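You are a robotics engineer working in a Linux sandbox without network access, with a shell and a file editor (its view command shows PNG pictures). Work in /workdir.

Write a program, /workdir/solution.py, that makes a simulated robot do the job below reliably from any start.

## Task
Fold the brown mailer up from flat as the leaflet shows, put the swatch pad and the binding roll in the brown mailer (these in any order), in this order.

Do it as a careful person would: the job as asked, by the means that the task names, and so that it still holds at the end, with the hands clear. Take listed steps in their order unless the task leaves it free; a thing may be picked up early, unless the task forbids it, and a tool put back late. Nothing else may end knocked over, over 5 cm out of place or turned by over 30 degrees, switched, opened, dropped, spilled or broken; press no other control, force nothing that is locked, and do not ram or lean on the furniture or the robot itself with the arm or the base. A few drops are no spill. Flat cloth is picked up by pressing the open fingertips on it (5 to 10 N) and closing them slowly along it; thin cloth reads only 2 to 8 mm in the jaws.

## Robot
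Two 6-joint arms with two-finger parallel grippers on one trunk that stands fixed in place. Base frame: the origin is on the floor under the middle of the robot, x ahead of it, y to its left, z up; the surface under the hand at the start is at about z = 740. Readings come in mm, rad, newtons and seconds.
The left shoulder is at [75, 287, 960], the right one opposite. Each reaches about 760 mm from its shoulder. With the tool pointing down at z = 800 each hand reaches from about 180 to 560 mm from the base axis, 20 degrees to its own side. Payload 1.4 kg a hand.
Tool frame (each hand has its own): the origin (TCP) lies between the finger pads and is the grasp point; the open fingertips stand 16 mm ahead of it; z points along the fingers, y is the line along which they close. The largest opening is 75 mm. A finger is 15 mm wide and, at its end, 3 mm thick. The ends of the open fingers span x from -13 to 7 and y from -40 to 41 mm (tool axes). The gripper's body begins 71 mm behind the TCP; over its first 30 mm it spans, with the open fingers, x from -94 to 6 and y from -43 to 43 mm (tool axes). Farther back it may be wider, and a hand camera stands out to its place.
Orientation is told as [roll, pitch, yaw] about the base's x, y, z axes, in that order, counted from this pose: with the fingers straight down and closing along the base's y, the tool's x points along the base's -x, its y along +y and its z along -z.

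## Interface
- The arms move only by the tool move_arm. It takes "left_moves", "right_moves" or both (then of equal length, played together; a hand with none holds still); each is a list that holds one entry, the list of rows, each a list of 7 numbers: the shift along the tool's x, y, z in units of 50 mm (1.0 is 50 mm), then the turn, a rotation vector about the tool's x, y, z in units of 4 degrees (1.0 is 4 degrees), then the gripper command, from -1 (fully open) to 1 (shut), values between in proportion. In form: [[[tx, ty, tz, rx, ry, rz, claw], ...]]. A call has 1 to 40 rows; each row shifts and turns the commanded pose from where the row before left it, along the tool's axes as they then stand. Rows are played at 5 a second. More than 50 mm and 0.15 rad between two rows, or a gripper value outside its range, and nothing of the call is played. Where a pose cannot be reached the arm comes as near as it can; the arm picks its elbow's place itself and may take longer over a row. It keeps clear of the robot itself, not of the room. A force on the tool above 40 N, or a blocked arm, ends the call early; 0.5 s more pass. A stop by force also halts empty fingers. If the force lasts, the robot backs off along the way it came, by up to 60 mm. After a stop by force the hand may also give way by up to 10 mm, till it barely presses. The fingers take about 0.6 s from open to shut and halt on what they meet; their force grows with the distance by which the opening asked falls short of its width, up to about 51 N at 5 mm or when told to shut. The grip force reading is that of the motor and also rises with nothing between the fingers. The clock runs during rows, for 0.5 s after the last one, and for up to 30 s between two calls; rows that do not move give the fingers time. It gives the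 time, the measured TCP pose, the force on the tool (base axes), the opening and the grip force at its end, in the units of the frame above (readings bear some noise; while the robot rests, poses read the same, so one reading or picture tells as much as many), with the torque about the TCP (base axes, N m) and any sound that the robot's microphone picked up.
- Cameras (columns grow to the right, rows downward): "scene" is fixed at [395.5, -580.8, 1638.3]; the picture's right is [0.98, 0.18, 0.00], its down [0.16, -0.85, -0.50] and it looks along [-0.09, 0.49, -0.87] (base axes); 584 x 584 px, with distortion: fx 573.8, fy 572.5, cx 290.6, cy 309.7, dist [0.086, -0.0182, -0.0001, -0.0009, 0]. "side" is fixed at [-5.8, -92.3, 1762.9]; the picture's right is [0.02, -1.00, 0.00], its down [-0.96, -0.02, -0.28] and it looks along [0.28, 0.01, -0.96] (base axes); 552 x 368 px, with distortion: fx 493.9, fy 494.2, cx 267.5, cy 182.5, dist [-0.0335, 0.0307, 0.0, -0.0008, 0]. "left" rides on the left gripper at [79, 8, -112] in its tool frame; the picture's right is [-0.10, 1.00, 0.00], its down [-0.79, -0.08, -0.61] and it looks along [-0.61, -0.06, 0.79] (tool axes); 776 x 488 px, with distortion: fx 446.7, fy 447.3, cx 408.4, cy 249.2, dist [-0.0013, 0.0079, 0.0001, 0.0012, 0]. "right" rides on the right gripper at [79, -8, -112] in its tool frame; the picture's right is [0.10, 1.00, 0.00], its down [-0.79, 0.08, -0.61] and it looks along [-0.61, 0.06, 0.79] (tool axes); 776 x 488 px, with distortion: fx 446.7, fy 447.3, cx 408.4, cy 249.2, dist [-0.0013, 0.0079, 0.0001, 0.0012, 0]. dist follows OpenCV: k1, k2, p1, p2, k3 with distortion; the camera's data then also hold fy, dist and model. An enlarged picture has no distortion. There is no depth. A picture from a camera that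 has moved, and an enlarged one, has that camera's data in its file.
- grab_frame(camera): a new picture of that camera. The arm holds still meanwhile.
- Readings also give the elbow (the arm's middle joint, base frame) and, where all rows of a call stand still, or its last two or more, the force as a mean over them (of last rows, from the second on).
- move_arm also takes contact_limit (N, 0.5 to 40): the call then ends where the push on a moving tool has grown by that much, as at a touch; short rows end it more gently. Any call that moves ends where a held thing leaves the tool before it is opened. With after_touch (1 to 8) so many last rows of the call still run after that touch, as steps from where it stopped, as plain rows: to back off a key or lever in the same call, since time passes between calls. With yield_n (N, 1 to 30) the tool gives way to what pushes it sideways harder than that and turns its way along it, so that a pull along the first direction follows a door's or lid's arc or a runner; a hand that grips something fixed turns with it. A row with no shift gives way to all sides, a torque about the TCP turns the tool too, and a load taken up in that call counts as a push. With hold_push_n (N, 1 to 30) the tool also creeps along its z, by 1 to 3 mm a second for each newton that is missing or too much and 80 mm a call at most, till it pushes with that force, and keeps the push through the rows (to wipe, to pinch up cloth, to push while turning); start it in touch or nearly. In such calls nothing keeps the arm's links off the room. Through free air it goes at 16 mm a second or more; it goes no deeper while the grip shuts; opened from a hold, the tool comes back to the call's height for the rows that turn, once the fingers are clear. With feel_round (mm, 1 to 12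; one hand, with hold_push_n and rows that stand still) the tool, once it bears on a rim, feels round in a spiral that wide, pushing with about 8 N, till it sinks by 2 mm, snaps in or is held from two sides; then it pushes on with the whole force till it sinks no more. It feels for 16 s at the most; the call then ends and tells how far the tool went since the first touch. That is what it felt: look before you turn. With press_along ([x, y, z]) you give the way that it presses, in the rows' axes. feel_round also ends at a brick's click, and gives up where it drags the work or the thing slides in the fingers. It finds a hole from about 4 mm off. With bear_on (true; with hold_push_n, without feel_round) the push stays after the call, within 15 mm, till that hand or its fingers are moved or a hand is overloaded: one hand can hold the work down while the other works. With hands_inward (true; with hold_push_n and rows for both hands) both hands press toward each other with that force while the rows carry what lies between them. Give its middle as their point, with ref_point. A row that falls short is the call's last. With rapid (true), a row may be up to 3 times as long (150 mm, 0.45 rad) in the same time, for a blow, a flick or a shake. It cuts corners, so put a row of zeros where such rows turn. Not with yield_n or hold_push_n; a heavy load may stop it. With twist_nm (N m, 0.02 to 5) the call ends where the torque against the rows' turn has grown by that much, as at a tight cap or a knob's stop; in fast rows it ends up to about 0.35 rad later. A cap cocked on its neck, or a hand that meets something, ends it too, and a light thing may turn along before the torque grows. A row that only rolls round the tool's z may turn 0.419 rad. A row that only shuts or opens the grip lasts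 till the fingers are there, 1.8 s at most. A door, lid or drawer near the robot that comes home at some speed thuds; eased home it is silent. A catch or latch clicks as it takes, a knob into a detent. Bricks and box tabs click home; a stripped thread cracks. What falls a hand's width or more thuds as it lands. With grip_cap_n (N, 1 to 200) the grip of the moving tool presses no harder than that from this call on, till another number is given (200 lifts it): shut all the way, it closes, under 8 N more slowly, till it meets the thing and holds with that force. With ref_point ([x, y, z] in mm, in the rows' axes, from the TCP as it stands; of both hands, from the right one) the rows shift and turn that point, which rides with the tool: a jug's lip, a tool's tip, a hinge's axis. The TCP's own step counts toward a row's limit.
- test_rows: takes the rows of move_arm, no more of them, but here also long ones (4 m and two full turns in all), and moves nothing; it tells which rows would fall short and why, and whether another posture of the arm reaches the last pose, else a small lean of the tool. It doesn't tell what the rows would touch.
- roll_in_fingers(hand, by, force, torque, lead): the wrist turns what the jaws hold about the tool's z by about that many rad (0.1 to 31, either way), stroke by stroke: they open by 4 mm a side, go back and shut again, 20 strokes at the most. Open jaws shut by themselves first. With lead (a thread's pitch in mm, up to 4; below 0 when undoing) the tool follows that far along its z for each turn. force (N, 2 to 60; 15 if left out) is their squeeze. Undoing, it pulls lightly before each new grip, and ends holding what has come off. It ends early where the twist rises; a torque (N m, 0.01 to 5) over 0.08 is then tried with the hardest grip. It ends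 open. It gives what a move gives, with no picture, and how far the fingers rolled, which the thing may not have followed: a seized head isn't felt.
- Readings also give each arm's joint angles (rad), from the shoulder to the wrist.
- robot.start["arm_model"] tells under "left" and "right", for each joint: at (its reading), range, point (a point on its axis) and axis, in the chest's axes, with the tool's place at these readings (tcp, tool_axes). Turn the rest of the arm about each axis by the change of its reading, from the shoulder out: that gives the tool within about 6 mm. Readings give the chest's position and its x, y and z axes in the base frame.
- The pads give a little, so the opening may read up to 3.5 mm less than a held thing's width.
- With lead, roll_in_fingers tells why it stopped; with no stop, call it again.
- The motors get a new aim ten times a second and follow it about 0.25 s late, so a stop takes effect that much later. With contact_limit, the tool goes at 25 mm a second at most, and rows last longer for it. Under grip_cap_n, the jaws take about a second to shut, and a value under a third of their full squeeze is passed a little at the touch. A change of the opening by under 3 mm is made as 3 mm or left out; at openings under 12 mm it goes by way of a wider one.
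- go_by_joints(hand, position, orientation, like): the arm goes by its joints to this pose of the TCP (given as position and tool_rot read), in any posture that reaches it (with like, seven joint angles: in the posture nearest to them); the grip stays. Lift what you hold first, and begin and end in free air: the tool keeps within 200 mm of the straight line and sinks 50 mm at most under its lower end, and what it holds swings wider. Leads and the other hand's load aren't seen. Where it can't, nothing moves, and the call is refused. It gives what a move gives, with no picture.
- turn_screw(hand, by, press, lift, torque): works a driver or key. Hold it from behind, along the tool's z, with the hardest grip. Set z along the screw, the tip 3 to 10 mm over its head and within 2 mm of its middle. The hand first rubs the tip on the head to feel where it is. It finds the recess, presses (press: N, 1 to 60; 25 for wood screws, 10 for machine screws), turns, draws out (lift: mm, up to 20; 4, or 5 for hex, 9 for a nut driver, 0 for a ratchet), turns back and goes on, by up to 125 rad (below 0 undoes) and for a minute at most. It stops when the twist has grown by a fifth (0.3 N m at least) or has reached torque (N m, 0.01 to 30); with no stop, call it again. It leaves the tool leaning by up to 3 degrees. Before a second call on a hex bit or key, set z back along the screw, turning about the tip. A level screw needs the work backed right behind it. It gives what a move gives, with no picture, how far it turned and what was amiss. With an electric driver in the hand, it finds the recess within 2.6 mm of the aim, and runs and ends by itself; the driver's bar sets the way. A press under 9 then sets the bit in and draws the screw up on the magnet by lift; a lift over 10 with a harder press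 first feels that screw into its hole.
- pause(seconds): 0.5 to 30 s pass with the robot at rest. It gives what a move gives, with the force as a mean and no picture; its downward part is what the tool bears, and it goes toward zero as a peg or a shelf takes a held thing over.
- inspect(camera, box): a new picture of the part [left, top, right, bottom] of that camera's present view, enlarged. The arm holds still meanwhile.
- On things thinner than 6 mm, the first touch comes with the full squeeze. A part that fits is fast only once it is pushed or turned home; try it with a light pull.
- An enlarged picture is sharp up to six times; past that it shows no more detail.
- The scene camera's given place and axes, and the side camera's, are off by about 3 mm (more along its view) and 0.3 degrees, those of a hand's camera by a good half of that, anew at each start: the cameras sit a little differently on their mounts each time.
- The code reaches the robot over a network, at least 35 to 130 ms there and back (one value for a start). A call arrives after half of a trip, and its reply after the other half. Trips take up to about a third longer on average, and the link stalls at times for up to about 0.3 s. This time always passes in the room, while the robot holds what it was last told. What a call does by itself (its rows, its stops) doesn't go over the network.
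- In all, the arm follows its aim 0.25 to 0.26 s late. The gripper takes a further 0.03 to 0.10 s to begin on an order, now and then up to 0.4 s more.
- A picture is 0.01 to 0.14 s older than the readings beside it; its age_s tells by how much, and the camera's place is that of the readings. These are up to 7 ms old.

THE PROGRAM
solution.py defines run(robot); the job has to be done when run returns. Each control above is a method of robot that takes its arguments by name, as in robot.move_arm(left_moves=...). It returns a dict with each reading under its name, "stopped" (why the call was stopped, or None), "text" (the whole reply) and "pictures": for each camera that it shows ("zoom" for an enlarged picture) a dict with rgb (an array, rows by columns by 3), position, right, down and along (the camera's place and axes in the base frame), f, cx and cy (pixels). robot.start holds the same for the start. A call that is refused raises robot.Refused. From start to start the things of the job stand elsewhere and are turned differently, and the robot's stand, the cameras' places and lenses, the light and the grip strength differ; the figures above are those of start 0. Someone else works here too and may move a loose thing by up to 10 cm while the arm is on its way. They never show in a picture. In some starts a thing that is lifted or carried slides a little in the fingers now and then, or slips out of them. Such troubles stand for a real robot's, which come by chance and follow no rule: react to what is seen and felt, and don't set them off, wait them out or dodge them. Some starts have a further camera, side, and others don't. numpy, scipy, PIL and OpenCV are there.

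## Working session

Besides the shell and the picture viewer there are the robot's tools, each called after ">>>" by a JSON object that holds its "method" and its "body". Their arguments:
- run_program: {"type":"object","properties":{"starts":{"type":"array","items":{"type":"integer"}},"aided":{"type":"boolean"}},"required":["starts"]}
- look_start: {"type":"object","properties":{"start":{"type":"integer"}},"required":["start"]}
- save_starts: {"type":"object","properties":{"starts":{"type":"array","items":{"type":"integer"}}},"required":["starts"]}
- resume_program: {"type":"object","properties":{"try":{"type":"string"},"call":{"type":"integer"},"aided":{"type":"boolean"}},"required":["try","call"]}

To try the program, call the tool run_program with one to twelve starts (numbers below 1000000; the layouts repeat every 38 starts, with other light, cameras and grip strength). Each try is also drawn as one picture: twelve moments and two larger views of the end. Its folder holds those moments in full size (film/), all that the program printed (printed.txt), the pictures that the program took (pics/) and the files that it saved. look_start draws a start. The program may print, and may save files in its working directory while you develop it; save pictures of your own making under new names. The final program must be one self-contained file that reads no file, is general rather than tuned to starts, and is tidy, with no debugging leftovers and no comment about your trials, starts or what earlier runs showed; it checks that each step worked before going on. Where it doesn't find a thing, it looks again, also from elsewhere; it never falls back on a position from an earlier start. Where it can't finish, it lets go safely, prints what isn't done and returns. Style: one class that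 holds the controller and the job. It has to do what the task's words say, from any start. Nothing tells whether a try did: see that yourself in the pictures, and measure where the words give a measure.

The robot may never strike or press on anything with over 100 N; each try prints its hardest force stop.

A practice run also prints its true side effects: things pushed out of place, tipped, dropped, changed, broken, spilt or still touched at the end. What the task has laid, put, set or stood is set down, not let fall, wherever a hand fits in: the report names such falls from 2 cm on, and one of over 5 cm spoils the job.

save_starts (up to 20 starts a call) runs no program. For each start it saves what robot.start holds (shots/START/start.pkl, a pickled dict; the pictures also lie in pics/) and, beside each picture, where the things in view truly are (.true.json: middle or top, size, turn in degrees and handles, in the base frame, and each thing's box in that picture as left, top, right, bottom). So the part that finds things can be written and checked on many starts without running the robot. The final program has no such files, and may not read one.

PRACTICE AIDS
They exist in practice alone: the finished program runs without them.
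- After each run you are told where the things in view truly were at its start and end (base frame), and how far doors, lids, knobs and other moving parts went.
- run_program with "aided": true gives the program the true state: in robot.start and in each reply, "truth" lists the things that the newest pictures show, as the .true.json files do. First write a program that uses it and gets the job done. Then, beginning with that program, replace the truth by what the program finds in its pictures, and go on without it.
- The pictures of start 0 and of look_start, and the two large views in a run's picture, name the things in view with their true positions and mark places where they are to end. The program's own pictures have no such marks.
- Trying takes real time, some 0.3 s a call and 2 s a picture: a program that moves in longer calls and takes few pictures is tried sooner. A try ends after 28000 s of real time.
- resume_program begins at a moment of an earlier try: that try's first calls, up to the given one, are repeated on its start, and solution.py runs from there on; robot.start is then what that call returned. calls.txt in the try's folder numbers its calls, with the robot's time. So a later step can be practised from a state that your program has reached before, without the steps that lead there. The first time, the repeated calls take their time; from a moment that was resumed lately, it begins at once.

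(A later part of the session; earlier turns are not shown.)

```bash
cd /workdir; cat src/e_pack.py src/harness.py src/fine.py
```

```text
    # ---- Finding and carrying the things

    def right_step(self, point, yaw, roll, lean, opening, **more):
        """A step of the right hand, for a point and a yaw in the base frame."""
        origin, axes, _ = self.frame('right')
        return Step((point - origin) @ axes, tool(self.pose[2] - yaw, roll, lean), opening, **more)

    def grasp(self, name, pose, lean, twist=0, roll=0, slack=12):
        """The step at which the open fingers of the right hand stand round a thing at a pose."""
        _, width, height = THINGS[name]
        level = TABLE + height / 2 + 1 + CARD * self.in_box(pose) + abs(roll) / 2
        return self.right_step(vec(*pose[:2], level), pose[2] + twist, roll, lean, width + slack,
                               ref=(0, 0, 8))

    def in_box(self, pose):
        u, v, _ = (pose - self.pose) @ spin((0, 0, self.pose[2]))
        return abs(u) < 50 and abs(v) < 85

    def glance(self, names, centre, far):
        """Notes where the right hand now sees these things; gives the view and the scores."""
        view, scores = self.sight('right', self.shoot('right')), {}
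        for name, least in names.items():
            pose, scores[name] = seek_thing(view, name, centre, far)
            self.saw(name, pose, scores[name])
            if scores[name] > least:
                self.things[name] = pose
        return view, scores

    def find_things(self, names, least_views=1):
        """Looks over the table and into the mailer till these things are found; gives the views."""
        stands = [self.right_step(vec(x, self.pose[1] - far, TABLE + 170), yaw, 0, lean, JAWS)
                  for x, far, yaw, lean in LOOKOUTS]
        stands.insert(2 if self.angles else len(stands), BOX_VIEW)
        best, views = dict.fromkeys(names, 0.3), []
        for stand in stands:
            self.fly(stand)
            view, scores = self.glance(best, (390, self.pose[1] - 220), 310)
            best = {name: max(best[name], scores[name]) for name in names}
            views.append(view)
            if min(best.values()) > 0.6 and len(views) >= least_views:
                break
        for name in names:
            if best[name] <= 0.3:
                raise Trouble(f'the {name} is not to be seen')
        return views

    def footprint(self, name):
        return moved(FOOTPRINTS[name], self.things[name])

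    def surroundings(self, but=None):
        """Points on all that stands up from the table, but for one thing."""
        card = card_points(self.pose, self.angles)
        return cKDTree(np.vstack(
            [card[card[:, 2] > TABLE + 8], piled(self.clutter, (15, 35, 55))]
            + [piled(self.footprint(name), (12, THINGS[name][2])) for name in THINGS if name != but]))

    def strain(self, hand, step, around, pose=None):
        """How near the hand comes to its reach, the chest or anything else, at and over a step."""
        balls, radii = hand_balls(step.opening)
        place, turn = self.target(hand, step, pose)
        room = min(self.inverse(hand, place + up * UP, turn)[1] for up in (0, 85))
        chest = chest_gap(place, turn)
        near = around.query(piled(place + balls @ turn.T, (0, 30, 60, 85)), distance_upper_bound=62)[0]
        gaps = vec(room / 2, chest, (near.reshape(4, -1) - radii).min())
        return (np.maximum(16 - gaps, 0) ** 2).sum() + 1000 * (room < 10 or chest < 3)

    def rate_spots(self, name, poses, taken):
        """How badly a thing would fit at each pose, between these points and the table's edges."""
        points = np.array([moved(FOOTPRINTS[name][::2], pose) for pose in poses])
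        slack = np.minimum(taken.query(points + 12 * UP, distance_upper_bound=30)[0],
                           inset(self.table, points)).min(1)
        return np.maximum(22 - slack, 0) ** 2

    def free_spots(self, name, needed, wish):
        """The poses near a wished place at which a thing is out of the way, each with its cost."""
        poses = lattice((220, 12), (220, 12), (90, 30)) + (*wish[:2], 30)
        poses = poses[(poses[:, 0] > 215)
                      & (np.linalg.norm(poses[:, :2] - self.shoulder('right')[:2], axis=1) < 540)]
        taken = cKDTree(np.vstack([self.surroundings(name).data, needed + 12 * UP]))
        costs = (2 * self.rate_spots(name, poses, taken)
                 + np.linalg.norm(poses[:, :2] - wish[:2], axis=1) / 3)
        return [(costs[best], poses[best]) for best in costs.argsort()[:150]]

    def box_spots(self, name):
        """Poses for a thing in the mailer, each with its cost; the roll goes in the far half."""
        spots = lattice((6, 6), (50 if name == PAD else 8, 8), (60, 15))
        spots += (-3, 0 if name == PAD else 50, 30)
        poses = spots @ spin((0, 0, self.pose[2])).T + self.pose
        costs = self.rate_spots(name, poses, self.surroundings(name))
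        return [(costs[best], poses[best]) for best in costs.argsort()[:150]]

    def plan_carry(self, name, spots):
        """The least awkward way to one of the spots: the hand's lean, its grip and the goal."""
        around, pose, plans = self.surroundings(name), self.things[name], []
        grips = list(product((0, -180), (0, -12, 12), (21, 13)) if name == PAD
                     else product(range(-60, 121, 15), [0], (21, 13)))
        for lean in (0, 12, 21, 29, 36):
            takes = [self.strain('right', self.grasp(name, pose, lean, twist, roll, slack), around)
                     + max(abs(pose[2] + twist - 30) - 80, 0) ** 2 / 4 + 5 * (abs(roll) + 21 - slack)
                     for twist, roll, slack in grips]
            puts = [cost + self.strain('right', self.grasp(name, goal, lean), around)
                    for cost, goal in spots]
            plans.append((min(takes) + min(puts) + lean, lean, grips[np.argmin(takes)],
                          spots[np.argmin(puts)][1]))
        cost, *plan = min(plans)
        self.note(f'plan {cost:.0f} {plan}')
        if cost >= 1000:
            raise Trouble(f'the {name} is out of reach')
        return plan

    def round_lid(self, start, end):
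        """The steps that lead the right hand from one step to another, clear of a standing lid."""
        def aside(step):
            u, v, z = step.point
            return [self.within_reach('right', step._replace(point=vec(u - 12 * (u < 20), out, z)))
                    for out in np.arange(v + 60, 280, 60) if u > -60]

        if self.angles.get('back', 0) < 45:
            return [end]
        return [*aside(start), *aside(end)[::-1], end]

    def fly(self, step):
        """Brings the empty right hand to a step, or as near to it as it reaches."""
        _, axes, mirror = self.frame('right')
        here = Step(self.tip('right'), axes.T @ self.aim['right'][1] @ mirror)
        self.travel('right', *self.round_lid(here, self.within_reach('right', step)))

    def approach(self, name, find_spots):
        """Brings the open hand over a thing; gives the steps that take and put it, and the goal."""
        for _ in range(4):
            lean, grip, goal = self.plan_carry(name, find_spots())
            believed = self.things[name]
            self.fly(drawn_back(self.grasp(name, believed, min(lean, 15), grip[0], 0, 21), 80, 10))
            if self.glance({name: 0.4}, believed, 120)[1][name] <= 0.4:
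                self.find_things([name])
                continue
            change = self.things[name] - believed
            change[2] = (change[2] + 90) % 180 - 90 if name == PAD else 0
            if np.linalg.norm(change) < 15:
                pose = vec(*self.things[name][:2], believed[2] + change[2])
                return self.grasp(name, pose, lean, *grip), self.grasp(name, goal, lean), goal
        raise Trouble(f'the hand does not get over the {name}')

    def set_down(self, step):
        """Lowers what the right hand holds till it stands, lets go and draws the hand away."""
        step = step._replace(opening=None)
        self.move('right', drawn_back(step, 0, 10)._replace(speed=15),
                  step._replace(push=-2 * UP, speed=3), step._replace(push=-2 * UP), carrying=True)
        self.note('down')
        if self.tip('right', step.ref)[2] > step.point[2] + 18:
            raise Trouble('something is in the way')
        self.grip('right', self.width('right') + 12, grip_cap_n=200)
        self.move('right', drawn_back(step, 0, 30)._replace(speed=10), drawn_back(step, 0, 75))

    def carry(self, name, find_spots, height):
        """Takes a thing, lifts it that high, sets it down at a spot and looks if it lies there."""
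        take, put, goal = self.approach(name, find_spots)
        start, end = (drawn_back(step, 0, height)._replace(opening=0) for step in (take, put))
        there, back = self.round_lid(start, end), self.round_lid(end, start)
        self.move('right', drawn_back(take, 0, 40), take._replace(speed=8), take)
        self.note('at')
        if self.tip('right', take.ref)[2] > take.point[2] + 9:
            raise Trouble(f'the fingers have come down on the {name}')
        self.grip('right', 0, grip_cap_n=25)
        self.note('grip')
        if not 20 < self.width('right') < THINGS[name][1] + 8:
            raise Trouble(f'the {name} is not between the fingers')
        try:
            self.move('right', start._replace(speed=12), carrying=True)
            self.travel('right', *there, carrying=True)
            self.note('over')
            self.set_down(put)
        except Trouble:
            if self.opening['right'] == 0 and self.width('right') > 20:
                self.move('right', Step(vec(*self.tip('right')[:2], start.point[2])), carrying=True)
                self.travel('right', *back, carrying=True)
                self.set_down(take)
            raise
        self.things[name] = goal * (1, 1, name == PAD)
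        self.move('right', self.within_reach('right', drawn_back(put, 60, 40)))
        if self.glance({name: 0.3}, goal, 40)[1][name] <= 0.3:
            raise Trouble(f'the {name} is not where it was put')

    def try_carry(self, name, find_spots, height):
        try:
            self.carry(name, find_spots, height)
        except Trouble as trouble:
            self.note(f'TROUBLE {trouble}')
            self.grip('right', JAWS, grip_cap_n=200)
            self.withdraw('right')
            self.find_things(THINGS)

    # ---- Making room

    def way_to(self, goal):
        """The poses through which the mailer slides to a goal."""
        length = np.linalg.norm((goal - self.pose) * (1, 1, 3))
        return np.linspace(self.pose, goal, int(length / 15) + 2)[1:]

    def drawback(self, pose):
        """How badly a pose suits the folding, the way there included."""
        x, y, yaw = pose
        way = np.linspace(self.pose, pose, 4)[1:]
        reach = ((x - 417) / 14) ** 2 + ((y - 130) / 95) ** 4 + ((yaw - 8.5 - y / 70) / 4) ** 2
        clutter = (nearness(HIGH_SWEEP, pose, self.clutter, 15).sum()
                   + sum(nearness(BLANK, each, self.clutter, 8).sum() for each in way))
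        overhang = np.maximum(12 - inset(self.table, moved(FOOTING, pose)), 0)
        in_the_way = sum(any(nearness(area, each, self.footprint(name), 9).any() for area, each
                             in ((LOW_SWEEP, pose), (BLANK, way[0]), (BLANK, way[1])))
                         for name in THINGS)
        return (reach + clutter / 25 + (overhang ** 2).sum() / 30 + in_the_way
                + np.linalg.norm((pose - self.pose) * (1, 1, 3)) / 300)

    def clear_way(self, *areas):
        """Moves the things off these areas of the table, as far as there is room elsewhere."""
        needed = np.vstack(areas)
        for name in [*THINGS] * 3:
            def spots():
                return self.free_spots(name, needed, self.things[name])

            blocking = cKDTree(needed).query(self.footprint(name))[0].min() < 9
            if blocking and spots()[0][0] < 600:
                self.try_carry(name, spots, 42)

    def slide(self, steps, goal):
        """Slides the mailer to a pose under the fingertips that stand on it at these steps."""
        orders, pushes = {hand: [] for hand in steps}, {}
        for hand, step in steps.items():
            course = self.target(hand, step, goal)[0] - self.target(hand, step)[0]
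            pushes[hand] = 3 * course @ self.frame(hand)[1] / max(np.linalg.norm(course), 8) - 8 * UP
        for self.pose in (self.pose, *self.way_to(goal), goal):
            for hand, step in steps.items():
                orders[hand] += self.straight(hand, [step._replace(push=pushes[hand])])
        self.play(orders)
        for _ in range(2):
            self.note('slid')
            for hand, step in steps.items():
                pushes[hand] += np.clip(self.lack(hand, step) * (1, 1, 0), -3, 3)
            self.play({hand: self.straight(hand, [step._replace(push=pushes[hand], rows=3)])
                       for hand, step in steps.items()})
        self.note('slid')

    def drag(self, goal):
        """Drags the flat blank to a pose with the shut fingers of both hands."""
        around = self.surroundings()
        options = [Step(vec(*spot, CARD + lean / 10), tool(yaw, 0, lean), 0) for spot in DRAG_SPOTS
                   for yaw in (0, -30, -60, -90) for lean in (10, 22, 34)]

        def awkwardness(hand, step):
            return sum(self.strain(hand, step, around, pose) - step.point[1] / 10 + 500 * (
                inset(self.table, self.frame(hand, pose)[0] + self.frame(hand, pose)[1] @ step.point)
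                < 15) for pose in (self.pose, goal))

        steps = {hand: min(options, key=partial(awkwardness, hand)) for hand in HANDS}
        self.note(f'drag {goal} {[(s.point, round(awkwardness(h, s))) for h, s in steps.items()]}')
        self.play({hand: self.swing(hand, drawn_back(step, 0, 75)) for hand, step in steps.items()})
        steps = {hand: drawn_back(step, 0, self.land(hand, step)) for hand, step in steps.items()}
        self.slide(steps, goal)
        self.play({hand: self.straight(hand, [step._replace(push=-5 * UP, rows=2),
                                              drawn_back(step, 0, 12)._replace(speed=6),
                                              drawn_back(step, 0, 80)])
                   for hand, step in steps.items()})
        self.play({hand: self.swing(hand, self.within_reach(hand, OVERVIEW)) for hand in HANDS})
        self.look('left', far=120)

    def make_room(self):
        """Learns where everything is, and brings the blank to where both hands can fold it."""
        views = self.survey()
        self.park('left')
        views += self.find_things(THINGS, 3)
        self.table, self.clutter = map_table(
            views, np.vstack([moved(BLANK.data, self.pose), *map(self.footprint, THINGS)]))

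    def place_blank(self):
        for attempt in range(5):
            goal = min(lattice((21, 7), (120, 10), (5, 2.5)) + (410, 135, 10.5), key=self.drawback)
            self.note(f'pose {self.pose} {self.drawback(self.pose):.1f} goal {goal} {self.drawback(goal):.1f}')
            if self.drawback(self.pose) < self.drawback(goal) + 1.2 + attempt:
                return self.clear_way(moved(LOW_SWEEP.data, self.pose))
            self.clear_way(moved(LOW_SWEEP.data, goal),
                           *(moved(BLANK.data, pose) for pose in self.way_to(goal)))
            self.drag(goal)
        raise Trouble('the blank does not follow the fingers')

    # ---- The job

    def break_creases(self):
        self.park('right')
        self.bend('left', 'front', 12, self.crease_wall, 'front')
        self.bend('left', 'back', 9, self.crease_wall, 'back')
        self.park('left')

    def lift_back(self):
        self.hold('right', (-26, 55), (-100, -50, 8), 0)
        self.bend('left', 'back', 45, self.lift_lid)

    def raise_back(self):
        self.bend('left', 'back', 82, self.raise_back_wall)
        self.unhold('right')

    def raise_front(self):
        self.hold('left', (16, 40), (-10, 0, 34), pull=(-3, 0))
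        self.bend('right', 'front', 76, self.raise_front_wall)

    def fold_ears(self, hand):
        for wall in ('back', 'front'):
            self.bend(hand, f'{hand} {wall} ear', 72, self.fold_ear, wall)

    def fold_left_ears(self):
        self.unhold('left')
        self.hold('right', (15, 40), (-32, 0, 42))
        self.review('left')
        self.fold_ears('left')
        self.bend('left', 'front', 80, self.square_front_wall)

    def raise_right_side(self):
        self.unhold('right')
        self.hold('left', (8, 36), (-20, 0, 36))
        self.find_things(THINGS)
        self.clear_way(moved(LOW_SWEEP.data, self.pose))
        self.fly(OVERVIEW)
        self.bend('right', 'right outer', 25, self.raise_side)

    def hand_over(self):
        """Slides the box to where the right hand reaches into it, and takes the left hand away."""
        if self.pose[1] > 130:
            goal = vec(self.pose[0], 115, self.pose[2])
            self.clear_way(moved(PACKING_ROOM, goal))
            self.fly(Step((-70, 330, 150), OVERVIEW.turn))
            self.slide({'left': Step(vec(*self.tip('left')))}, goal)
        self.unhold('left')
        self.look('left', far=120)
        self.travel('left', self.within_reach('left', Step((-70, 310, 170), OVERVIEW.turn)))
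        self.review('right')

    def pack(self, name):
        """Puts a thing in the mailer; from an awkward place, by way of a handier one."""
        def spots():
            handy = self.free_spots(name, card_points(self.pose, self.angles), self.pose - (60, 230, 0))
            return self.box_spots(name) + [(cost + 400 * 3 ** attempt, pose) for cost, pose in handy]

        for attempt in range(6):
            self.try_carry(name, spots, 82)
            if self.in_box(self.things[name]):
                return
        raise Trouble(f'the {name} does not get into the mailer')

    def leave(self):
        """Takes the right hand clear, and looks whether both things lie in the mailer."""
        self.travel('right', self.within_reach('right', BOX_VIEW))
        self.glance(dict.fromkeys(THINGS, 0.3), self.pose, 110)

    def steps(self):
        return {'finding the mailer and the things': self.make_room,
                'placing the blank': self.place_blank,
                'breaking the creases of the front and back wall': self.break_creases,
                'lifting the lid': self.lift_back,
                'raising the back wall': self.raise_back,
                'raising the front wall': self.raise_front,
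                'folding the right ears in': partial(self.fold_ears, 'right'),
                'folding the left ears in': self.fold_left_ears,
                'raising the left side': partial(self.bend, 'left', 'left outer', 25, self.raise_side),
                'locking the left side': partial(self.close_side, 'left'),
                'raising the right side': self.raise_right_side,
                'locking the right side': partial(self.close_side, 'right'),
                'bringing the box into reach': self.hand_over,
                **{f'packing the {name}': partial(self.pack, name) for name in THINGS},
                'checking the contents': self.leave}

    def stages(self):
        return list(self.steps().values())

    def note(self, text):
        pass

    def saw(self, *a):
        pass
import pickle, glob, builtins, time, traceback, os
np.set_printoptions(precision=1,suppress=True,linewidth=200)
def print(*a):
    with open('notes.txt','a') as f: builtins.print(*a,file=f)
TN={'tuck flap':'tuck','front wall':'front','back wall':'back','lid':'lid'}
for _s in HANDS:
    for _n,_k in [('outer wall','outer'),('wall top','top'),('inner wall','inner'),('front ear','front ear'),('back ear','back ear'),('lid wing','wing')]: TN[f'{_s} {_n}']=f'{_s} {_k}'
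MID={'floor':(0,0),'back':(92.9,0),'front':(-92.9,0),'lid':(184.3,0)}
for _s,_k in SIDE.items(): MID.update({_s+' back ear':(91.8,128.4*_k),_s+' front ear':(-91.8,128.4*_k),_s+' inner':(0,196.4*_k),_s+' outer':(0,132.4*_k),_s+' top':(0,164.8*_k),_s+' wing':(186.1,113.4*_k)})
def short(n): return n if ' ' not in n else n[0].upper()+''.join(w[0] for w in n.split()[1:])
def truth_of(truth):
    C={};an={}
    for t in truth or []:
        if t['name'].startswith('brown') and 'centre' in t:
            n=TN.get(t['name'][13:],'floor');C[n]=t['centre']
            if 'now' in t: an[n]=t['now']
            if n=='floor': fl=t
    return C,an
def plain(x):
    if hasattr(x,'_fields'): return {'__nt':type(x).__name__,'v':[plain(a) for a in x]}
    if isinstance(x,dict): return {k:plain(v) for k,v in x.items()}
    if isinstance(x,(list,tuple)): return type(x)(plain(v) for v in x)
    return x.copy() if isinstance(x,np.ndarray) else x
def unplain(x):
    if isinstance(x,dict): return globals()[x['__nt']](*map(unplain,x['v'])) if '__nt' in x else {k:unplain(v) for k,v in x.items()}
    if isinstance(x,(list,tuple)): return type(x)(unplain(v) for v in x)
    return x
class Spy:
    def __init__(s,robot): s.r=robot;s.start=robot.start;s.angles={};s.C={};s.T={};s.feed(robot.start)
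    def feed(s,r):
        if r.get('truth'):
            s.C,an=truth_of(r['truth']);s.angles.update(an);s.T.update({t['name']:t for t in r['truth']})
        return r
    def pose(s):
        F=fold(s.angles);ks=[k for k in MID if k in s.C and abs((F[k][0]@vec(*MID[k],1.4)+F[k][1])[2]+740-s.C[k][2])<2.5]
        if len(ks)<3: return None
        a=np.array([(F[k][0]@vec(*MID[k],1.4)+F[k][1])[:2] for k in ks]);b=np.array([s.C[k][:2] for k in ks]);a0,b0=a-a.mean(0),b-b.mean(0)
        y=np.degrees(np.arctan2((a0[:,0]*b0[:,1]-a0[:,1]*b0[:,0]).sum(),(a0*b0).sum()))
        return np.r_[b.mean(0)-spin((0,0,y))[:2,:2]@a.mean(0),y]
    def __getattr__(s,n):
        f=getattr(s.r,n);return (lambda **k:s.feed(f(**k))) if callable(f) else f
class Dev(MailerJob):
    gauge=None;use_truth=False
    def __init__(s,robot):
        if robot.start['clock']>0: robot.start={**robot.start,**robot.pause(seconds=.5),'pictures':pickle.load(open('/workdir/shots/0/start.pkl','rb'))['pictures']}
        super().__init__(Spy(robot));s.log=[];s.states={};s.hand='left';s.seen={}
    KEEP=('stages','lastpic','robot','reading','log','states','seen')
    def checkpoint(s,i):
        s.states[i]=dict({k:plain(v) for k,v in s.__dict__.items() if k not in s.KEEP and not callable(v)},_spy=(dict(s.robot.angles),dict(s.robot.T)),_clock=s.reading['clock'],_pos=[s.read_pose(h)[0] for h in HANDS])
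        pickle.dump(s.states,open('states.pkl','wb'));print(f'== stage {i} at {s.reading["clock"]:.1f}')
    def restore(s,t0):
        for f in sorted(glob.glob('/workdir/runs/*/states.pkl'))[::-1]:
            S=pickle.load(open(f,'rb'))
            for i,d in sorted(S.items()):
                if abs(d['_clock']-t0)<2.5 and sum(np.linalg.norm(p-s.read_pose(h)[0]) for p,h in zip(d['_pos'],HANDS))<3:
                    s.__dict__.update({k:unplain(v) for k,v in d.items() if k[0]!='_' and k!='use_truth'});s.robot.angles={**d['_spy'][0],**s.robot.angles};s.robot.T={**d['_spy'][1],**s.robot.T}
                    s.order={h:Order(*o[:2],s.opening[h]) for h,o in s.order.items()};s.states={k:v for k,v in S.items() if k<i};print('resumed',f,i);return i
        raise SystemExit('no state')
    def picture(s,c):
        s.lastpic=super().picture(c);return s.lastpic
    def shoot(s,hand):
        shot=super().shoot(hand);p=s.lastpic;v=s.sight(hand,shot)
        s.log.append(dict(cam=hand,pic=p,tag=f"{s.reading['clock']:.0f}",posture=shot[0],mount=shot[1][:2],view=v[:2],pose=s.pose.copy(),angles=dict(s.angles),tpose=s.tpose(),tangles=dict(s.robot.angles),T=dict(s.robot.T),clock=s.reading['clock'],reading={k:v for k,v in s.reading.items() if k not in('pictures','text','truth')}))
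        return shot
    def tpose(s):
        t=s.robot.pose()
        return t if t is None or s.gauge is None else s.gauged(t)
    def gauged(s,t): return (t-s.gauge[0])@spin((0,0,s.gauge[1][2]-s.gauge[0][2])).T+s.gauge[1]
    def saw(s,name,pose,score):
        t=s.robot.T.get(name);e=''
        if t and s.gauge is not None:
            e=pose-s.gauged(vec(*t['centre'][:2],t.get('yaw',0)));e[2]=(e[2]+90)%180-90 if name==PAD else 0;e=f"err{e.round().astype(int)} z{t['centre'][2]:.0f}"+f" tilt{t.get('tilt')}"*bool(t.get('tilt'))
        print(f'   saw{len(s.log)-1} {name[-4:]} {pose.round().astype(int)} {score:.2f} {e}')
    def play(s,rows,**k):
        s.hand=list(rows)[0];super().play(rows,**k)
    def survey(s):
        t=time.process_time();r=super().survey();tp=s.robot.pose()
        if tp is not None: s.gauge=tp,s.pose.copy()
        print('survey',s.pose,'gauge',None if tp is None else s.pose-tp,'cpu',round(time.process_time()-t));return r
    def note(s,text):
        h=s.hand;_,ax,_=s.frame(h);an=s.robot.angles;tp=s.tpose()
        ch=' '.join(f'{short(k)}={v:.0f}' for k,v in an.items() if abs(v-s.seen.get(k,0))>=1.5);s.seen.update({k:v for k,v in an.items() if abs(v-s.seen.get(k,0))>=1.5})
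        mv='' if tp is None or np.abs((tp-s.pose)/(2.5,2.5,1)).max()<1 else f'M{np.r_[(tp-s.pose)[:2]@spin((0,0,tp[2]))[:2,:2],tp[2]-s.pose[2]].round().astype(int)}'
        if s.robot.C.get('floor',(0,0,0))[2]>743: mv+=f" UP{s.robot.C['floor'][2]-741:.0f}"
        err=(s.true_pose(h)[0]+s.true_pose(h)[1]@TIP-s.aim[h][0]-s.aim[h][1]@TIP)@ax
        f=lambda a:','.join(f'{x:.0f}' for x in a)
        print(f"[{s.reading['clock']:.0f}] {text}: {h[0]}({f(s.tip(h))}) e({f(err)}) F({f(vec(*s.reading[h+'_wrist_force'])@ax)}) g{s.width(h):.0f}/{s.reading[h+'_finger_force']:.0f} {ch} {mv} {'CLICK'*s.reading['text'].count('click')}".replace('-0,','0,').replace('-0)','0)'))
    def look(s,hand,*creases,**k):
        f=super().look(hand,*creases,**k);s.hand=hand;s.log[-1].update(creases=creases,k=k);tp=s.tpose()
        s.note(f"look{len(s.log)-1} n{len(f.edges.chosen)} a{agreement(*f[:3]):.2f} "+' '.join(f'{short(c)}:{s.angles[c]:.0f}/{s.robot.angles.get(c,0):.0f}' for c in creases))
        return f
def run(robot):
    t0=robot.start['clock'];j=Dev(robot);first=j.restore(t0) if t0>0 else 0
    try:
        setup(j)
        for i,st in enumerate(j.stages()):
            if first<=i<=LAST: j.checkpoint(i);st()
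        j.checkpoint(min(LAST+1,i+1))
    except Exception as e:
        tb=traceback.extract_tb(e.__traceback__);print('EXC',type(e).__name__,str(e)[:200],[f'{t.name}:{t.lineno}' for t in tb[1:]][:6])
        for j.hand in HANDS: j.note('end')
    pickle.dump(plain(j.log),open('log.pkl','wb'))
def use_fine(j):
    def fine(t):
        a=j.robot.angles;h=j.hand;_,ax,m=j.frame(h);R=ax.T@j.true_pose(h)[1]@m
        f=lambda a:','.join(f'{x:.0f}' for x in a)
        print(f"{t}({f(j.tip(h))})r{np.degrees(np.arcsin(-R[1,2])):.0f} F({f(vec(*j.reading[h+'_wrist_force'])@ax)}) g{j.width(h):.0f}/{j.reading[h+'_finger_force']:.0f} "+' '.join(f'{c}{a.get(k,0):.0f}' for c,k in zip(('o','t','i','fe','be','F','B'),(h+' outer',h+' top',h+' inner',h+' front ear',h+' back ear','front','back'))),'CLICK'*j.reading['text'].count('click'))
    j.note=fine
```

```bash
cd /workdir; cat src/c_see.py; cat src/a3_room.py
```

```text
    # ---- Seeing

    def picture(self, camera):
        return self.robot.grab_frame(camera=camera)['pictures'][camera]

    def shoot(self, hand):
        """The arm's posture, and a picture of the hand's camera placed in the tool's frame."""
        view = view_of(self.picture(hand))
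        position, axes = self.mount[hand]
        turn = view.axes.T @ axes
        return (self.posture(hand, view.position - turn @ position, turn, self.push[hand]),
                view._replace(position=position, axes=axes))

    def sight(self, hand, shot, errors=None):
        """The view of a shot, from where the camera truly was."""
        errors = self.errors[hand] if errors is None else errors
        place, turn = self.corrected(hand, shot[0], errors)
        mount = nudged(shot[1], errors[24:])
        return mount._replace(position=place + turn @ mount.position, axes=mount.axes @ turn.T)

    def within_reach(self, hand, step):
        """The step, drawn lower or toward the hand's shoulder as far as its reach asks."""
        origin, axes, _ = self.frame(hand)
        home = ((self.shoulder(hand) + (150, 0, 0) - origin) @ axes - step.point) * (1, 1, 0)
        for back in np.arange(0, 1, 0.05):
            for height in (step.point[2], min(step.point[2], 130)):
                nearer = step._replace(point=vec(*step.point[:2], height) + back * home)
                if self.room(hand, [nearer]) > 20 and chest_gap(*self.target(hand, nearer)) > -10:
                    return nearer
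        raise Trouble(f'the {hand} hand cannot get above the mailer')

    def find_blank(self):
        """The blank's rough pose: from the fixed cameras if they show it, else from the hands."""
        def best_of(pictures):
            return max((seek_mailer(view_of(picture), vec(360, 100, 0), {}, 230, 60)
                        for picture in pictures), key=lambda found: found[1])

        pose, score = best_of(picture for name, picture in self.robot.start['pictures'].items()
                              if name not in HANDS)
        for v in (260, 120):
            if score > 0.25:
                break
            self.pose = vec(360, 0, 0)
            self.play({hand: self.swing(hand, Step((-60, v, 230), tool(-35))) for hand in HANDS})
            pose, score = best_of(map(self.picture, ('scene', *HANDS)))
        if score < 0.15:
            raise Trouble('the flat mailer is not to be seen')
        return pose

    def survey(self):
        """Views the blank from many postures, to learn its pose and both arms' errors."""
        blank = self.find_blank()
        self.pose = vec(max(blank[0], 380), blank[1], np.clip(blank[2], 5, 15))
        shots = []
        for point, turn in SURVEY:
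            step = Step(point, tool(*turn))
            self.play({hand: self.swing(hand, self.within_reach(hand, step)) for hand in HANDS})
            shots += [(hand, self.shoot(hand)) for hand in HANDS]
        fits = [align(seek_camera(self.sight(hand, shot), blank), blank, {}, (3, 15), (0, 0), {},
                      (20, 12, 6, 3)) for hand, shot in shots]
        blank = self.calibrate(blank, shots, [fit.edges for fit in fits])
        edges = [find_edges(self.sight(hand, shot), blank, {}, 5) for hand, shot in shots]
        self.pose = self.calibrate(blank, shots, edges)
        return [self.sight(hand, shot) for hand, shot in shots]

    def calibrate(self, blank, shots, edges):
        """Fits both arms' errors and the blank's pose to the edges found in the shots."""
        used = [(hand, shot, found) for (hand, shot), found in zip(shots, edges)
                if len(found.chosen) > 50]
        if min(sum(hand == each for each, _, _ in used) for hand in HANDS) < 5:
            raise Trouble('the hands do not see enough of the blank')
        doubt = np.r_[20, 20, 3, ARM_ERRORS, ARM_ERRORS]

        def unpack(x):
            return blank + (x * doubt)[:3], dict(zip(HANDS, np.split((x * doubt)[3:], 2)))

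        def misses(x):
            pose, errors = unpack(x)
            return 0.3 * np.concatenate([x] + [
                misfit(self.sight(hand, shot, errors[hand]), pose, {}, found)
                for hand, shot, found in used])

        start = np.r_[0, 0, 0, self.errors['left'], self.errors['right']] / doubt
        result = least_squares(misses, start, loss='soft_l1', f_scale=0.3, max_nfev=15)
        if np.median(abs(result.fun[len(doubt):])) > 0.3 * 2.5:
            raise Trouble('the pictures of the blank do not agree')
        pose, self.errors = unpack(result.x)
        for hand in HANDS:
            self.aim[hand] = self.true_pose(hand)
        return pose

    def look(self, hand, *creases, locate=True, far=0):
        """Brings these creases' angles, and the mailer's pose, up to date from a new picture."""
        view = self.sight(hand, self.shoot(hand))
        fit = read_mailer(view, self.pose, self.angles, creases)
        agreed = agreement(*fit[:3])
        if locate and agreed < 0.6:
            pose = seek_mailer(view, self.pose, self.angles, max(far, 30), 30)[0]
            other = read_mailer(view, pose, self.angles, creases)
            if agreement(*other[:3]) > max(agreed + 0.2, 0.7):
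                fit = other
            if not far and np.linalg.norm(fit.pose - self.pose) > 15:
                raise Trouble('the mailer has moved')
        self.angles.update({crease: fit.angles[crease] for crease in creases})
        if locate and len(fit.edges.chosen) > 25:
            self.pose = fit.pose
            self.angles.update({wall: fit.angles[wall] for wall in ('front', 'back')
                                if fit.angle_doubt.get(wall, 9) < 1.5})
        return fit

def cells(xs, ys, z):
    return np.stack(np.broadcast_arrays(xs[:, None], ys, z), -1)


def seek_thing(view, name, centre, far):
    """The pose of the thing that best matches a view within that far, and how well (0 to 1)."""
    ticks = np.arange(-far - 60, far + 61, 2.0)
    plane = cells(centre[0] + ticks, centre[1] + ticks, TABLE + THINGS[name][2])
    colour = sample(view.colour, project(view, plane))
    (red, green, blue), chroma = cv2.split(colour), chroma_of(colour)
    offsets = cells(*[np.arange(-60, 61, 2.0)] * 2, 0)

    def match(mask, *parts):
        template = sum(weight * where / where.sum() for weight, where in parts)
        return cv2.matchTemplate(np.float32(mask), np.float32(template), cv2.TM_CCORR)

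    def roll_scores(_):
        radius = np.linalg.norm(offsets, axis=-1)
        return match((red > 1.5 * green) & (red > 1.3 * blue), (-0.3, radius < 11),
                     (1, (radius > 15) & (radius < 27)), (-0.5, (radius > 28) & (radius < 34)))

    def pad_scores(yaw):
        along, across, _ = np.moveaxis(abs(offsets @ spin((0, 0, yaw))), -1, 0)
        beyond = np.maximum(along - 46.5, across - 26.5)
        band = (beyond < 0) & (along < 17)
        white = match(np.clip((green - 115) / 40, 0, 1) * (abs(chroma) < 0.1), (-0.3, band),
                      (1, (beyond < 0) & (along > 18)), (-0.6, (beyond > 1) & (beyond < 7)))
        return white * np.minimum(match((blue > 1.25 * green) & (green < 95), (4, band)), 1)

    yaws = np.arange(0, 180, 4 if far < 150 else 10) if name == PAD else [0]
    scores = np.array(list(map(pad_scores if name == PAD else roll_scores, yaws)))
    best, row, column = np.unravel_index(scores.argmax(), scores.shape)
    return vec(*plane[row + 30, column + 30, :2], yaws[best]), scores.max()


def filled(corners):
    """Points spread over a convex polygon and along its rim."""
    corners, grid = np.array(corners, float), lattice((330, 10), (330, 10))
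    rim = [np.linspace(a, b, int(np.linalg.norm(b - a) / 8) + 1, endpoint=False)
           for a, b in zip(corners, np.roll(corners, -1, 0))]
    return np.pad(np.vstack([grid[inside(corners, grid)], *rim]), ((0, 0), (0, 1)))


def moved(points, pose):
    """The points of something that lies on the table at x, y and yaw, in the base frame."""
    return points @ spin((0, 0, pose[2])).T + (pose[0], pose[1], TABLE)


def piled(points, heights):
    return np.vstack([points + height * UP for height in heights])


def nearness(area, pose, points, margin):
    """How far each point comes inside this margin round an area of the mailer's frame."""
    local = (points - (pose[0], pose[1], TABLE)) @ spin((0, 0, pose[2]))
    return np.maximum(margin - area.query(local, distance_upper_bound=margin)[0], 0)


@lru_cache
def hand_balls(opening):
    """Balls that enclose a hand: their centres in the tool's frame, and their radii."""
    finger = ((0, -3, 12, 6), (-3, -2.5, -6, 9), (-19, -2.5, -6, 9), (-7, 1, -29, 13),
              (-36, 1, -29, 13), (-12, 5, -56, 18), (-40, 5, -56, 18), (-68, 5, -56, 18))
    balls = np.array([(x, s * (opening / 2 + y), z, r) for x, y, z, r in finger for s in (1, -1)]
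                     + [(x, y, -85, 22) for x in (-75, -18) for y in (-22, 22)]
                     + [(-44, 0, -135, 32), (-44, 0, -180, 45), (86, 0, -124, 24)])
    return balls[:, :3], balls[:, 3]


HAND_HULL = np.vstack([np.linspace((x, s * y, z), (far_x, s * far_y, far_z), 6) for s in (1, -1)
                       for x, y, z, far_x, far_y, far_z in ((7, 43, 16, 8, 68, -68),
                                                            (-13, 43, 16, -94, 68, -68),
                                                            (104, 20, -112, 100, 20, -135))])
PANEL_POINTS = [filled(panel.corners) for panel in PANELS.values()]
FOOTPRINTS = {ROLL: filled([27 * spin((0, 0, angle))[0, :2] for angle in range(0, 360, 30)]),
              PAD: filled([(46.5, 26.5), (46.5, -26.5), (-46.5, -26.5), (-46.5, 26.5)])}

# Areas of the mailer's frame: the flat blank, where the hands sweep no higher than the things,
# where they come near anything taller, and the corners of what has to lie on the table.
BLANK = cKDTree(np.vstack(PANEL_POINTS))
LOW_SWEEP = cKDTree(np.vstack([
    BLANK.data, filled([(55, 275), (55, -275), (-75, -275), (-75, 275)]),
    filled([(-75, 180), (-75, -180), (-135, -170), (-170, -100), (-170, 100), (-135, 170)])]))
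HIGH_SWEEP = cKDTree(filled([(58, 180), (58, -180), (38, -312), (-130, -318), (-190, -250),
                             (-190, 250), (-130, 318), (38, 312)]))
PACKING_ROOM = filled([(-90, 100), (-90, -130), (40, -130), (110, -185), (300, -185), (300, 100)])
FOOTING = np.array([(u, v, 0) for u, v in ((-64, 103), (-64, -103), (0, 235), (0, -235), (200, 0))])


def chest_gap(place, turn):
    """How far a hand could still move toward the robot; the chest's upper edge is bevelled."""
    x, _, z = (place + HAND_HULL @ turn.T).T
    return (x - CHEST_FRONT + 4 * np.maximum(z - CHEST_TOP, 0)).min()


def card_points(pose, angles):
    return np.vstack([points @ turn.T + shift
                      for points, turn, shift in zip(PANEL_POINTS, *placed(pose, angles))])


def map_table(views, known):
    """The table's edges, and the spots on it where something stands besides the known points."""
    def solid(mask):
        mask = cv2.morphologyEx(np.uint8(mask), cv2.MORPH_OPEN, np.ones((3, 3)))
        _, parts, sizes, _ = cv2.connectedComponentsWithStats(mask)
        return (mask > 0) & (sizes[parts, cv2.CC_STAT_AREA] > 50)

    spots = cells(np.arange(60, 860, 5.0), np.arange(-560, 640, 5.0), TABLE)
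    seen = bare = 0
    for view in views:
        near = np.linalg.norm(spots - view.position, axis=-1) < 2.6 * (view.position[2] - TABLE)
        table = sample(view.table, project(view, spots)) > 0.5
        seen += near & (table | (sample(view.colour, project(view, spots))[..., 1] > 75))
        bare += near & table
    covered = cKDTree(known).query(spots, distance_upper_bound=15)[0] < 15
    sure = solid((bare > 1) & (bare > 0.6 * seen))
    _, parts = cv2.connectedComponents(np.uint8(sure | covered))
    edges = ConvexHull(spots[sure & np.isin(parts, parts[covered])][:, :2]).equations
    open_edges = edges[(edges[:, 0] < 0.15) & (edges[:, 1] > -0.15)]
    return edges, spots[solid((bare < 0.2 * seen) & ~covered & (inset(open_edges, spots) > 12))]


def inset(edges, points):
    """How far points lie inside the table's edges."""
    return -(points[..., :2] @ edges[:, :2].T + edges[:, 2]).max(-1)
```

>>> {"method": "resume_program", "body": {"try": "104_start7", "call": 67, "aided": true}}

```text
start 7: the program ran to its end; ended at 166 s after 22 calls; force stops 1, the hardest at 42 N; side effects: mailer left back ear is still touched; picture: runs/105_start7/film.png
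truly, at the start (base frame, mm): brown mailer middle [434.0, 243.0, 741.0], turned -45.0 degrees; swatch pad middle [412.0, -35.0, 752.0], turned -41.0 degrees; brown mailer inside top [437.0, 246.0, 743.0], turned -45.0 degrees; binding roll middle [292.0, -22.0, 756.0], turned -62.0 degrees; brown mailer left front ear middle [278.0, 268.0, 741.0], turned to -0.0 degrees (shut 90.0, open 0.0); brown mailer front wall middle [369.0, 177.0, 741.0], turned to 0.0 degrees (shut 90.0, open 0.0); brown mailer left outer wall middle [340.0, 336.0, 741.0], turned to 0.0 degrees (shut 90.0, open 0.0); brown mailer left wall top middle [317.0, 359.0, 741.0], turned to 0.0 degrees (shut 90.0, open 0.0); brown mailer left inner wall middle [294.0, 381.0, 741.0], turned to 0.0 degrees (shut 90.0, open 0.0); tray middle [389.0, -235.0, 767.0], turned -90.0 degrees; brown mailer left back ear middle [408.0, 398.0, 741.0], turned to 0.0 degrees (shut 90.0, open 0.0); brown mailer back wall middle [500.0, 309.0, 741.0], turned to -0.0 degrees (shut 90.0, open 0.0); cloth middle [380.0, -579.0, 741.0], its own corners [[245.0, -392.0, 741.0], [246.0, -752.0, 742.0], [506.0, -761.0, 741.0], [506.0, -401.0, 741.0]], 100% lying open; brown mailer right front ear middle [461.0, 87.0, 741.0], turned to -0.0 degrees (shut 90.0, open 0.0); green tag middle [555.0, -420.0, 780.0], turned -90.0 degrees; brown mailer right outer wall middle [528.0, 149.0, 741.0], turned to 0.0 degrees (shut 90.0, open 0.0)
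truly, at the end (base frame, mm): brown mailer middle [404.0, 218.0, 742.0], turned -69.0 degrees; swatch pad middle [537.0, -92.0, 752.0], turned 3.0 degrees; brown mailer inside top [407.0, 220.0, 743.0], turned -69.0 degrees; binding roll middle [292.0, -22.0, 756.0], turned -62.0 degrees; brown mailer left back ear middle [444.0, 371.0, 741.0], turned to 0.0 degrees (shut 90.0, open 0.0); brown mailer left outer wall middle [357.0, 342.0, 742.0], turned to 0.1 degrees (shut 90.0, open 0.0); brown mailer left wall top middle [345.0, 372.0, 742.0], turned to 0.2 degrees (shut 90.0, open 0.0); brown mailer back wall middle [491.0, 251.0, 741.0], turned to -0.0 degrees (shut 90.0, open 0.0); brown mailer left lid wing middle [538.0, 390.0, 742.0], turned to 0.8 degrees (shut 90.0, open 0.0); brown mailer left inner wall middle [334.0, 402.0, 742.0], turned to 0.1 degrees (shut 90.0, open 0.0); brown mailer lid middle [576.0, 283.0, 742.0], turned to 0.1 degrees (shut 90.0, open 0.0); brown mailer left front ear middle [272.0, 306.0, 742.0], turned to 0.6 degrees (shut 90.0, open 0.0); brown mailer right front ear middle [363.0, 66.0, 742.0], turned to 0.1 degrees (shut 90.0, open 0.0); brown mailer right inner wall middle [473.0, 34.0, 742.0], turned to -0.0 degrees (shut 90.0, open 0.0); brown mailer right wall top middle [462.0, 64.0, 742.0], turned to 0.1 degrees (shut 90.0, open 0.0); brown mailer front wall middle [317.0, 185.0, 742.0], turned to 0.1 degrees (shut 90.0, open 0.0)
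truly, parts that move: brown mailer left front ear turns from 90 (shut) to 0 (open) degrees: -0 at the start, -0 to 0.7 on the way, 0.6 at the end; brown mailer front wall turns from 90 (shut) to 0 (open) degrees: 0 at the start, 0 to 0.1 on the way, 0.1 at the end; brown mailer left outer wall turns from 90 (shut) to 0 (open) degrees: 0 at the start, 0 to 0.4 on the way, 0.1 at the end; brown mailer left wall top turns from 90 (shut) to 0 (open) degrees: 0 at the start, 0 to 0.2 on the way, 0.2 at the end; brown mailer left inner wall turns from 90 (shut) to 0 (open) degrees: 0 at the start, 0 to 0.1 on the way, 0.1 at the end; brown mailer left back ear turns from 90 (shut) to 0 (open) degrees: 0 at the start, -0.6 to 0.5 on the way, 0 at the end; brown mailer back wall turns from 90 (shut) to 0 (open) degrees: -0 at the start, -0 to 9.5 on the way, -0 at the end; brown mailer right front ear turns from 90 (shut) to 0 (open) degrees: -0 at the start, -0 to 0.1 on the way, 0.1 at the end
```

>>> {"method": "resume_program", "body": {"try": "104_start31", "call": 48, "aided": true}}

```text
start 31: the program ran to its end; ended at 154 s after 41 calls; force stops 0; side effects: none; picture: runs/106_start31/film.png
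truly, at the start (base frame, mm): brown mailer middle [422.0, -22.0, 741.0], turned -70.0 degrees; swatch pad middle [375.0, -246.0, 752.0], turned -159.0 degrees; brown mailer inside top [426.0, -21.0, 743.0], turned -70.0 degrees; binding roll middle [254.0, -223.0, 756.0], turned 75.0 degrees; brown mailer right front ear middle [380.0, -175.0, 741.0], turned to -0.0 degrees (shut 90.0, open 0.0); brown mailer right wall top middle [479.0, -177.0, 741.0], turned to 0.0 degrees (shut 90.0, open 0.0); brown mailer right outer wall middle [468.0, -147.0, 741.0], turned to 0.0 degrees (shut 90.0, open 0.0); brown mailer right inner wall middle [490.0, -207.0, 741.0], turned to 0.0 degrees (shut 90.0, open 0.0); brown mailer front wall middle [335.0, -54.0, 741.0], turned to 0.0 degrees (shut 90.0, open 0.0); tray middle [389.0, -435.0, 767.0], turned -90.0 degrees; brown mailer right back ear middle [553.0, -111.0, 741.0], turned to 0.0 degrees (shut 90.0, open 0.0); brown mailer left inner wall middle [355.0, 162.0, 741.0], turned to 0.0 degrees (shut 90.0, open 0.0); door lever middle [714.0, 511.0, 1021.0], turned to -0.0 degrees (shut 0.0, open 40.0); brown mailer left wall top middle [365.0, 132.0, 741.0], turned to 0.0 degrees (shut 90.0, open 0.0); brown mailer left front ear middle [292.0, 67.0, 741.0], turned to -0.0 degrees (shut 90.0, open 0.0); brown mailer back wall middle [510.0, 10.0, 741.0], turned to -0.0 degrees (shut 90.0, open 0.0)
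truly, at the end (base frame, mm): brown mailer middle [413.0, 74.0, 742.0], turned -78.0 degrees; swatch pad middle [375.0, -246.0, 752.0], turned -159.0 degrees; brown mailer inside top [417.0, 75.0, 743.0], turned -78.0 degrees; binding roll middle [254.0, -223.0, 756.0], turned 75.0 degrees; brown mailer left back ear middle [477.0, 218.0, 744.0], turned to 0.6 degrees (shut 90.0, open 0.0); brown mailer left outer wall middle [386.0, 203.0, 742.0], turned to 0.0 degrees (shut 90.0, open 0.0); brown mailer left wall top middle [379.0, 235.0, 742.0], turned to 0.4 degrees (shut 90.0, open 0.0); brown mailer left inner wall middle [373.0, 266.0, 742.0], turned to -0.0 degrees (shut 90.0, open 0.0); brown mailer back wall middle [504.0, 93.0, 744.0], turned to 4.0 degrees (shut 90.0, open 0.0); brown mailer left lid wing middle [572.0, 223.0, 748.0], turned to -0.6 degrees (shut 90.0, open 0.0); brown mailer right inner wall middle [453.0, -119.0, 742.0], turned to 0.1 degrees (shut 90.0, open 0.0); brown mailer right wall top middle [447.0, -88.0, 742.0], turned to 0.3 degrees (shut 90.0, open 0.0); brown mailer right front ear middle [349.0, -71.0, 742.0], turned to 0.1 degrees (shut 90.0, open 0.0); brown mailer left front ear middle [297.0, 181.0, 742.0], turned to 0.7 degrees (shut 90.0, open 0.0); brown mailer right outer wall middle [440.0, -56.0, 742.0], turned to 0.0 degrees (shut 90.0, open 0.0); brown mailer lid middle [593.0, 111.0, 748.0], turned to -1.8 degrees (shut 90.0, open 0.0)
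truly, parts that move: brown mailer right front ear turns from 90 (shut) to 0 (open) degrees: -0 at the start, -0 to 0.1 on the way, 0.1 at the end; brown mailer right wall top turns from 90 (shut) to 0 (open) degrees: 0 at the start, 0 to 0.3 on the way, 0.3 at the end; brown mailer right outer wall turns from 90 (shut) to 0 (open) degrees: 0 at the start, 0 to 0 on the way, 0 at the end; brown mailer right inner wall turns from 90 (shut) to 0 (open) degrees: 0 at the start, 0 to 0.1 on the way, 0.1 at the end; brown mailer front wall turns from 90 (shut) to 0 (open) degrees: 0 at the start, 0 to 0.1 on the way, 0.1 at the end; brown mailer right back ear turns from 90 (shut) to 0 (open) degrees: 0 at the start, 0 to 0.1 on the way, 0.1 at the end; brown mailer left inner wall turns from 90 (shut) to 0 (open) degrees: 0 at the start, 0 to 0 on the way, -0 at the end; door lever turns from 0 (shut) to 40 (open) degrees: -0 at the start, -0 to -0 on the way, -0 at the end
```

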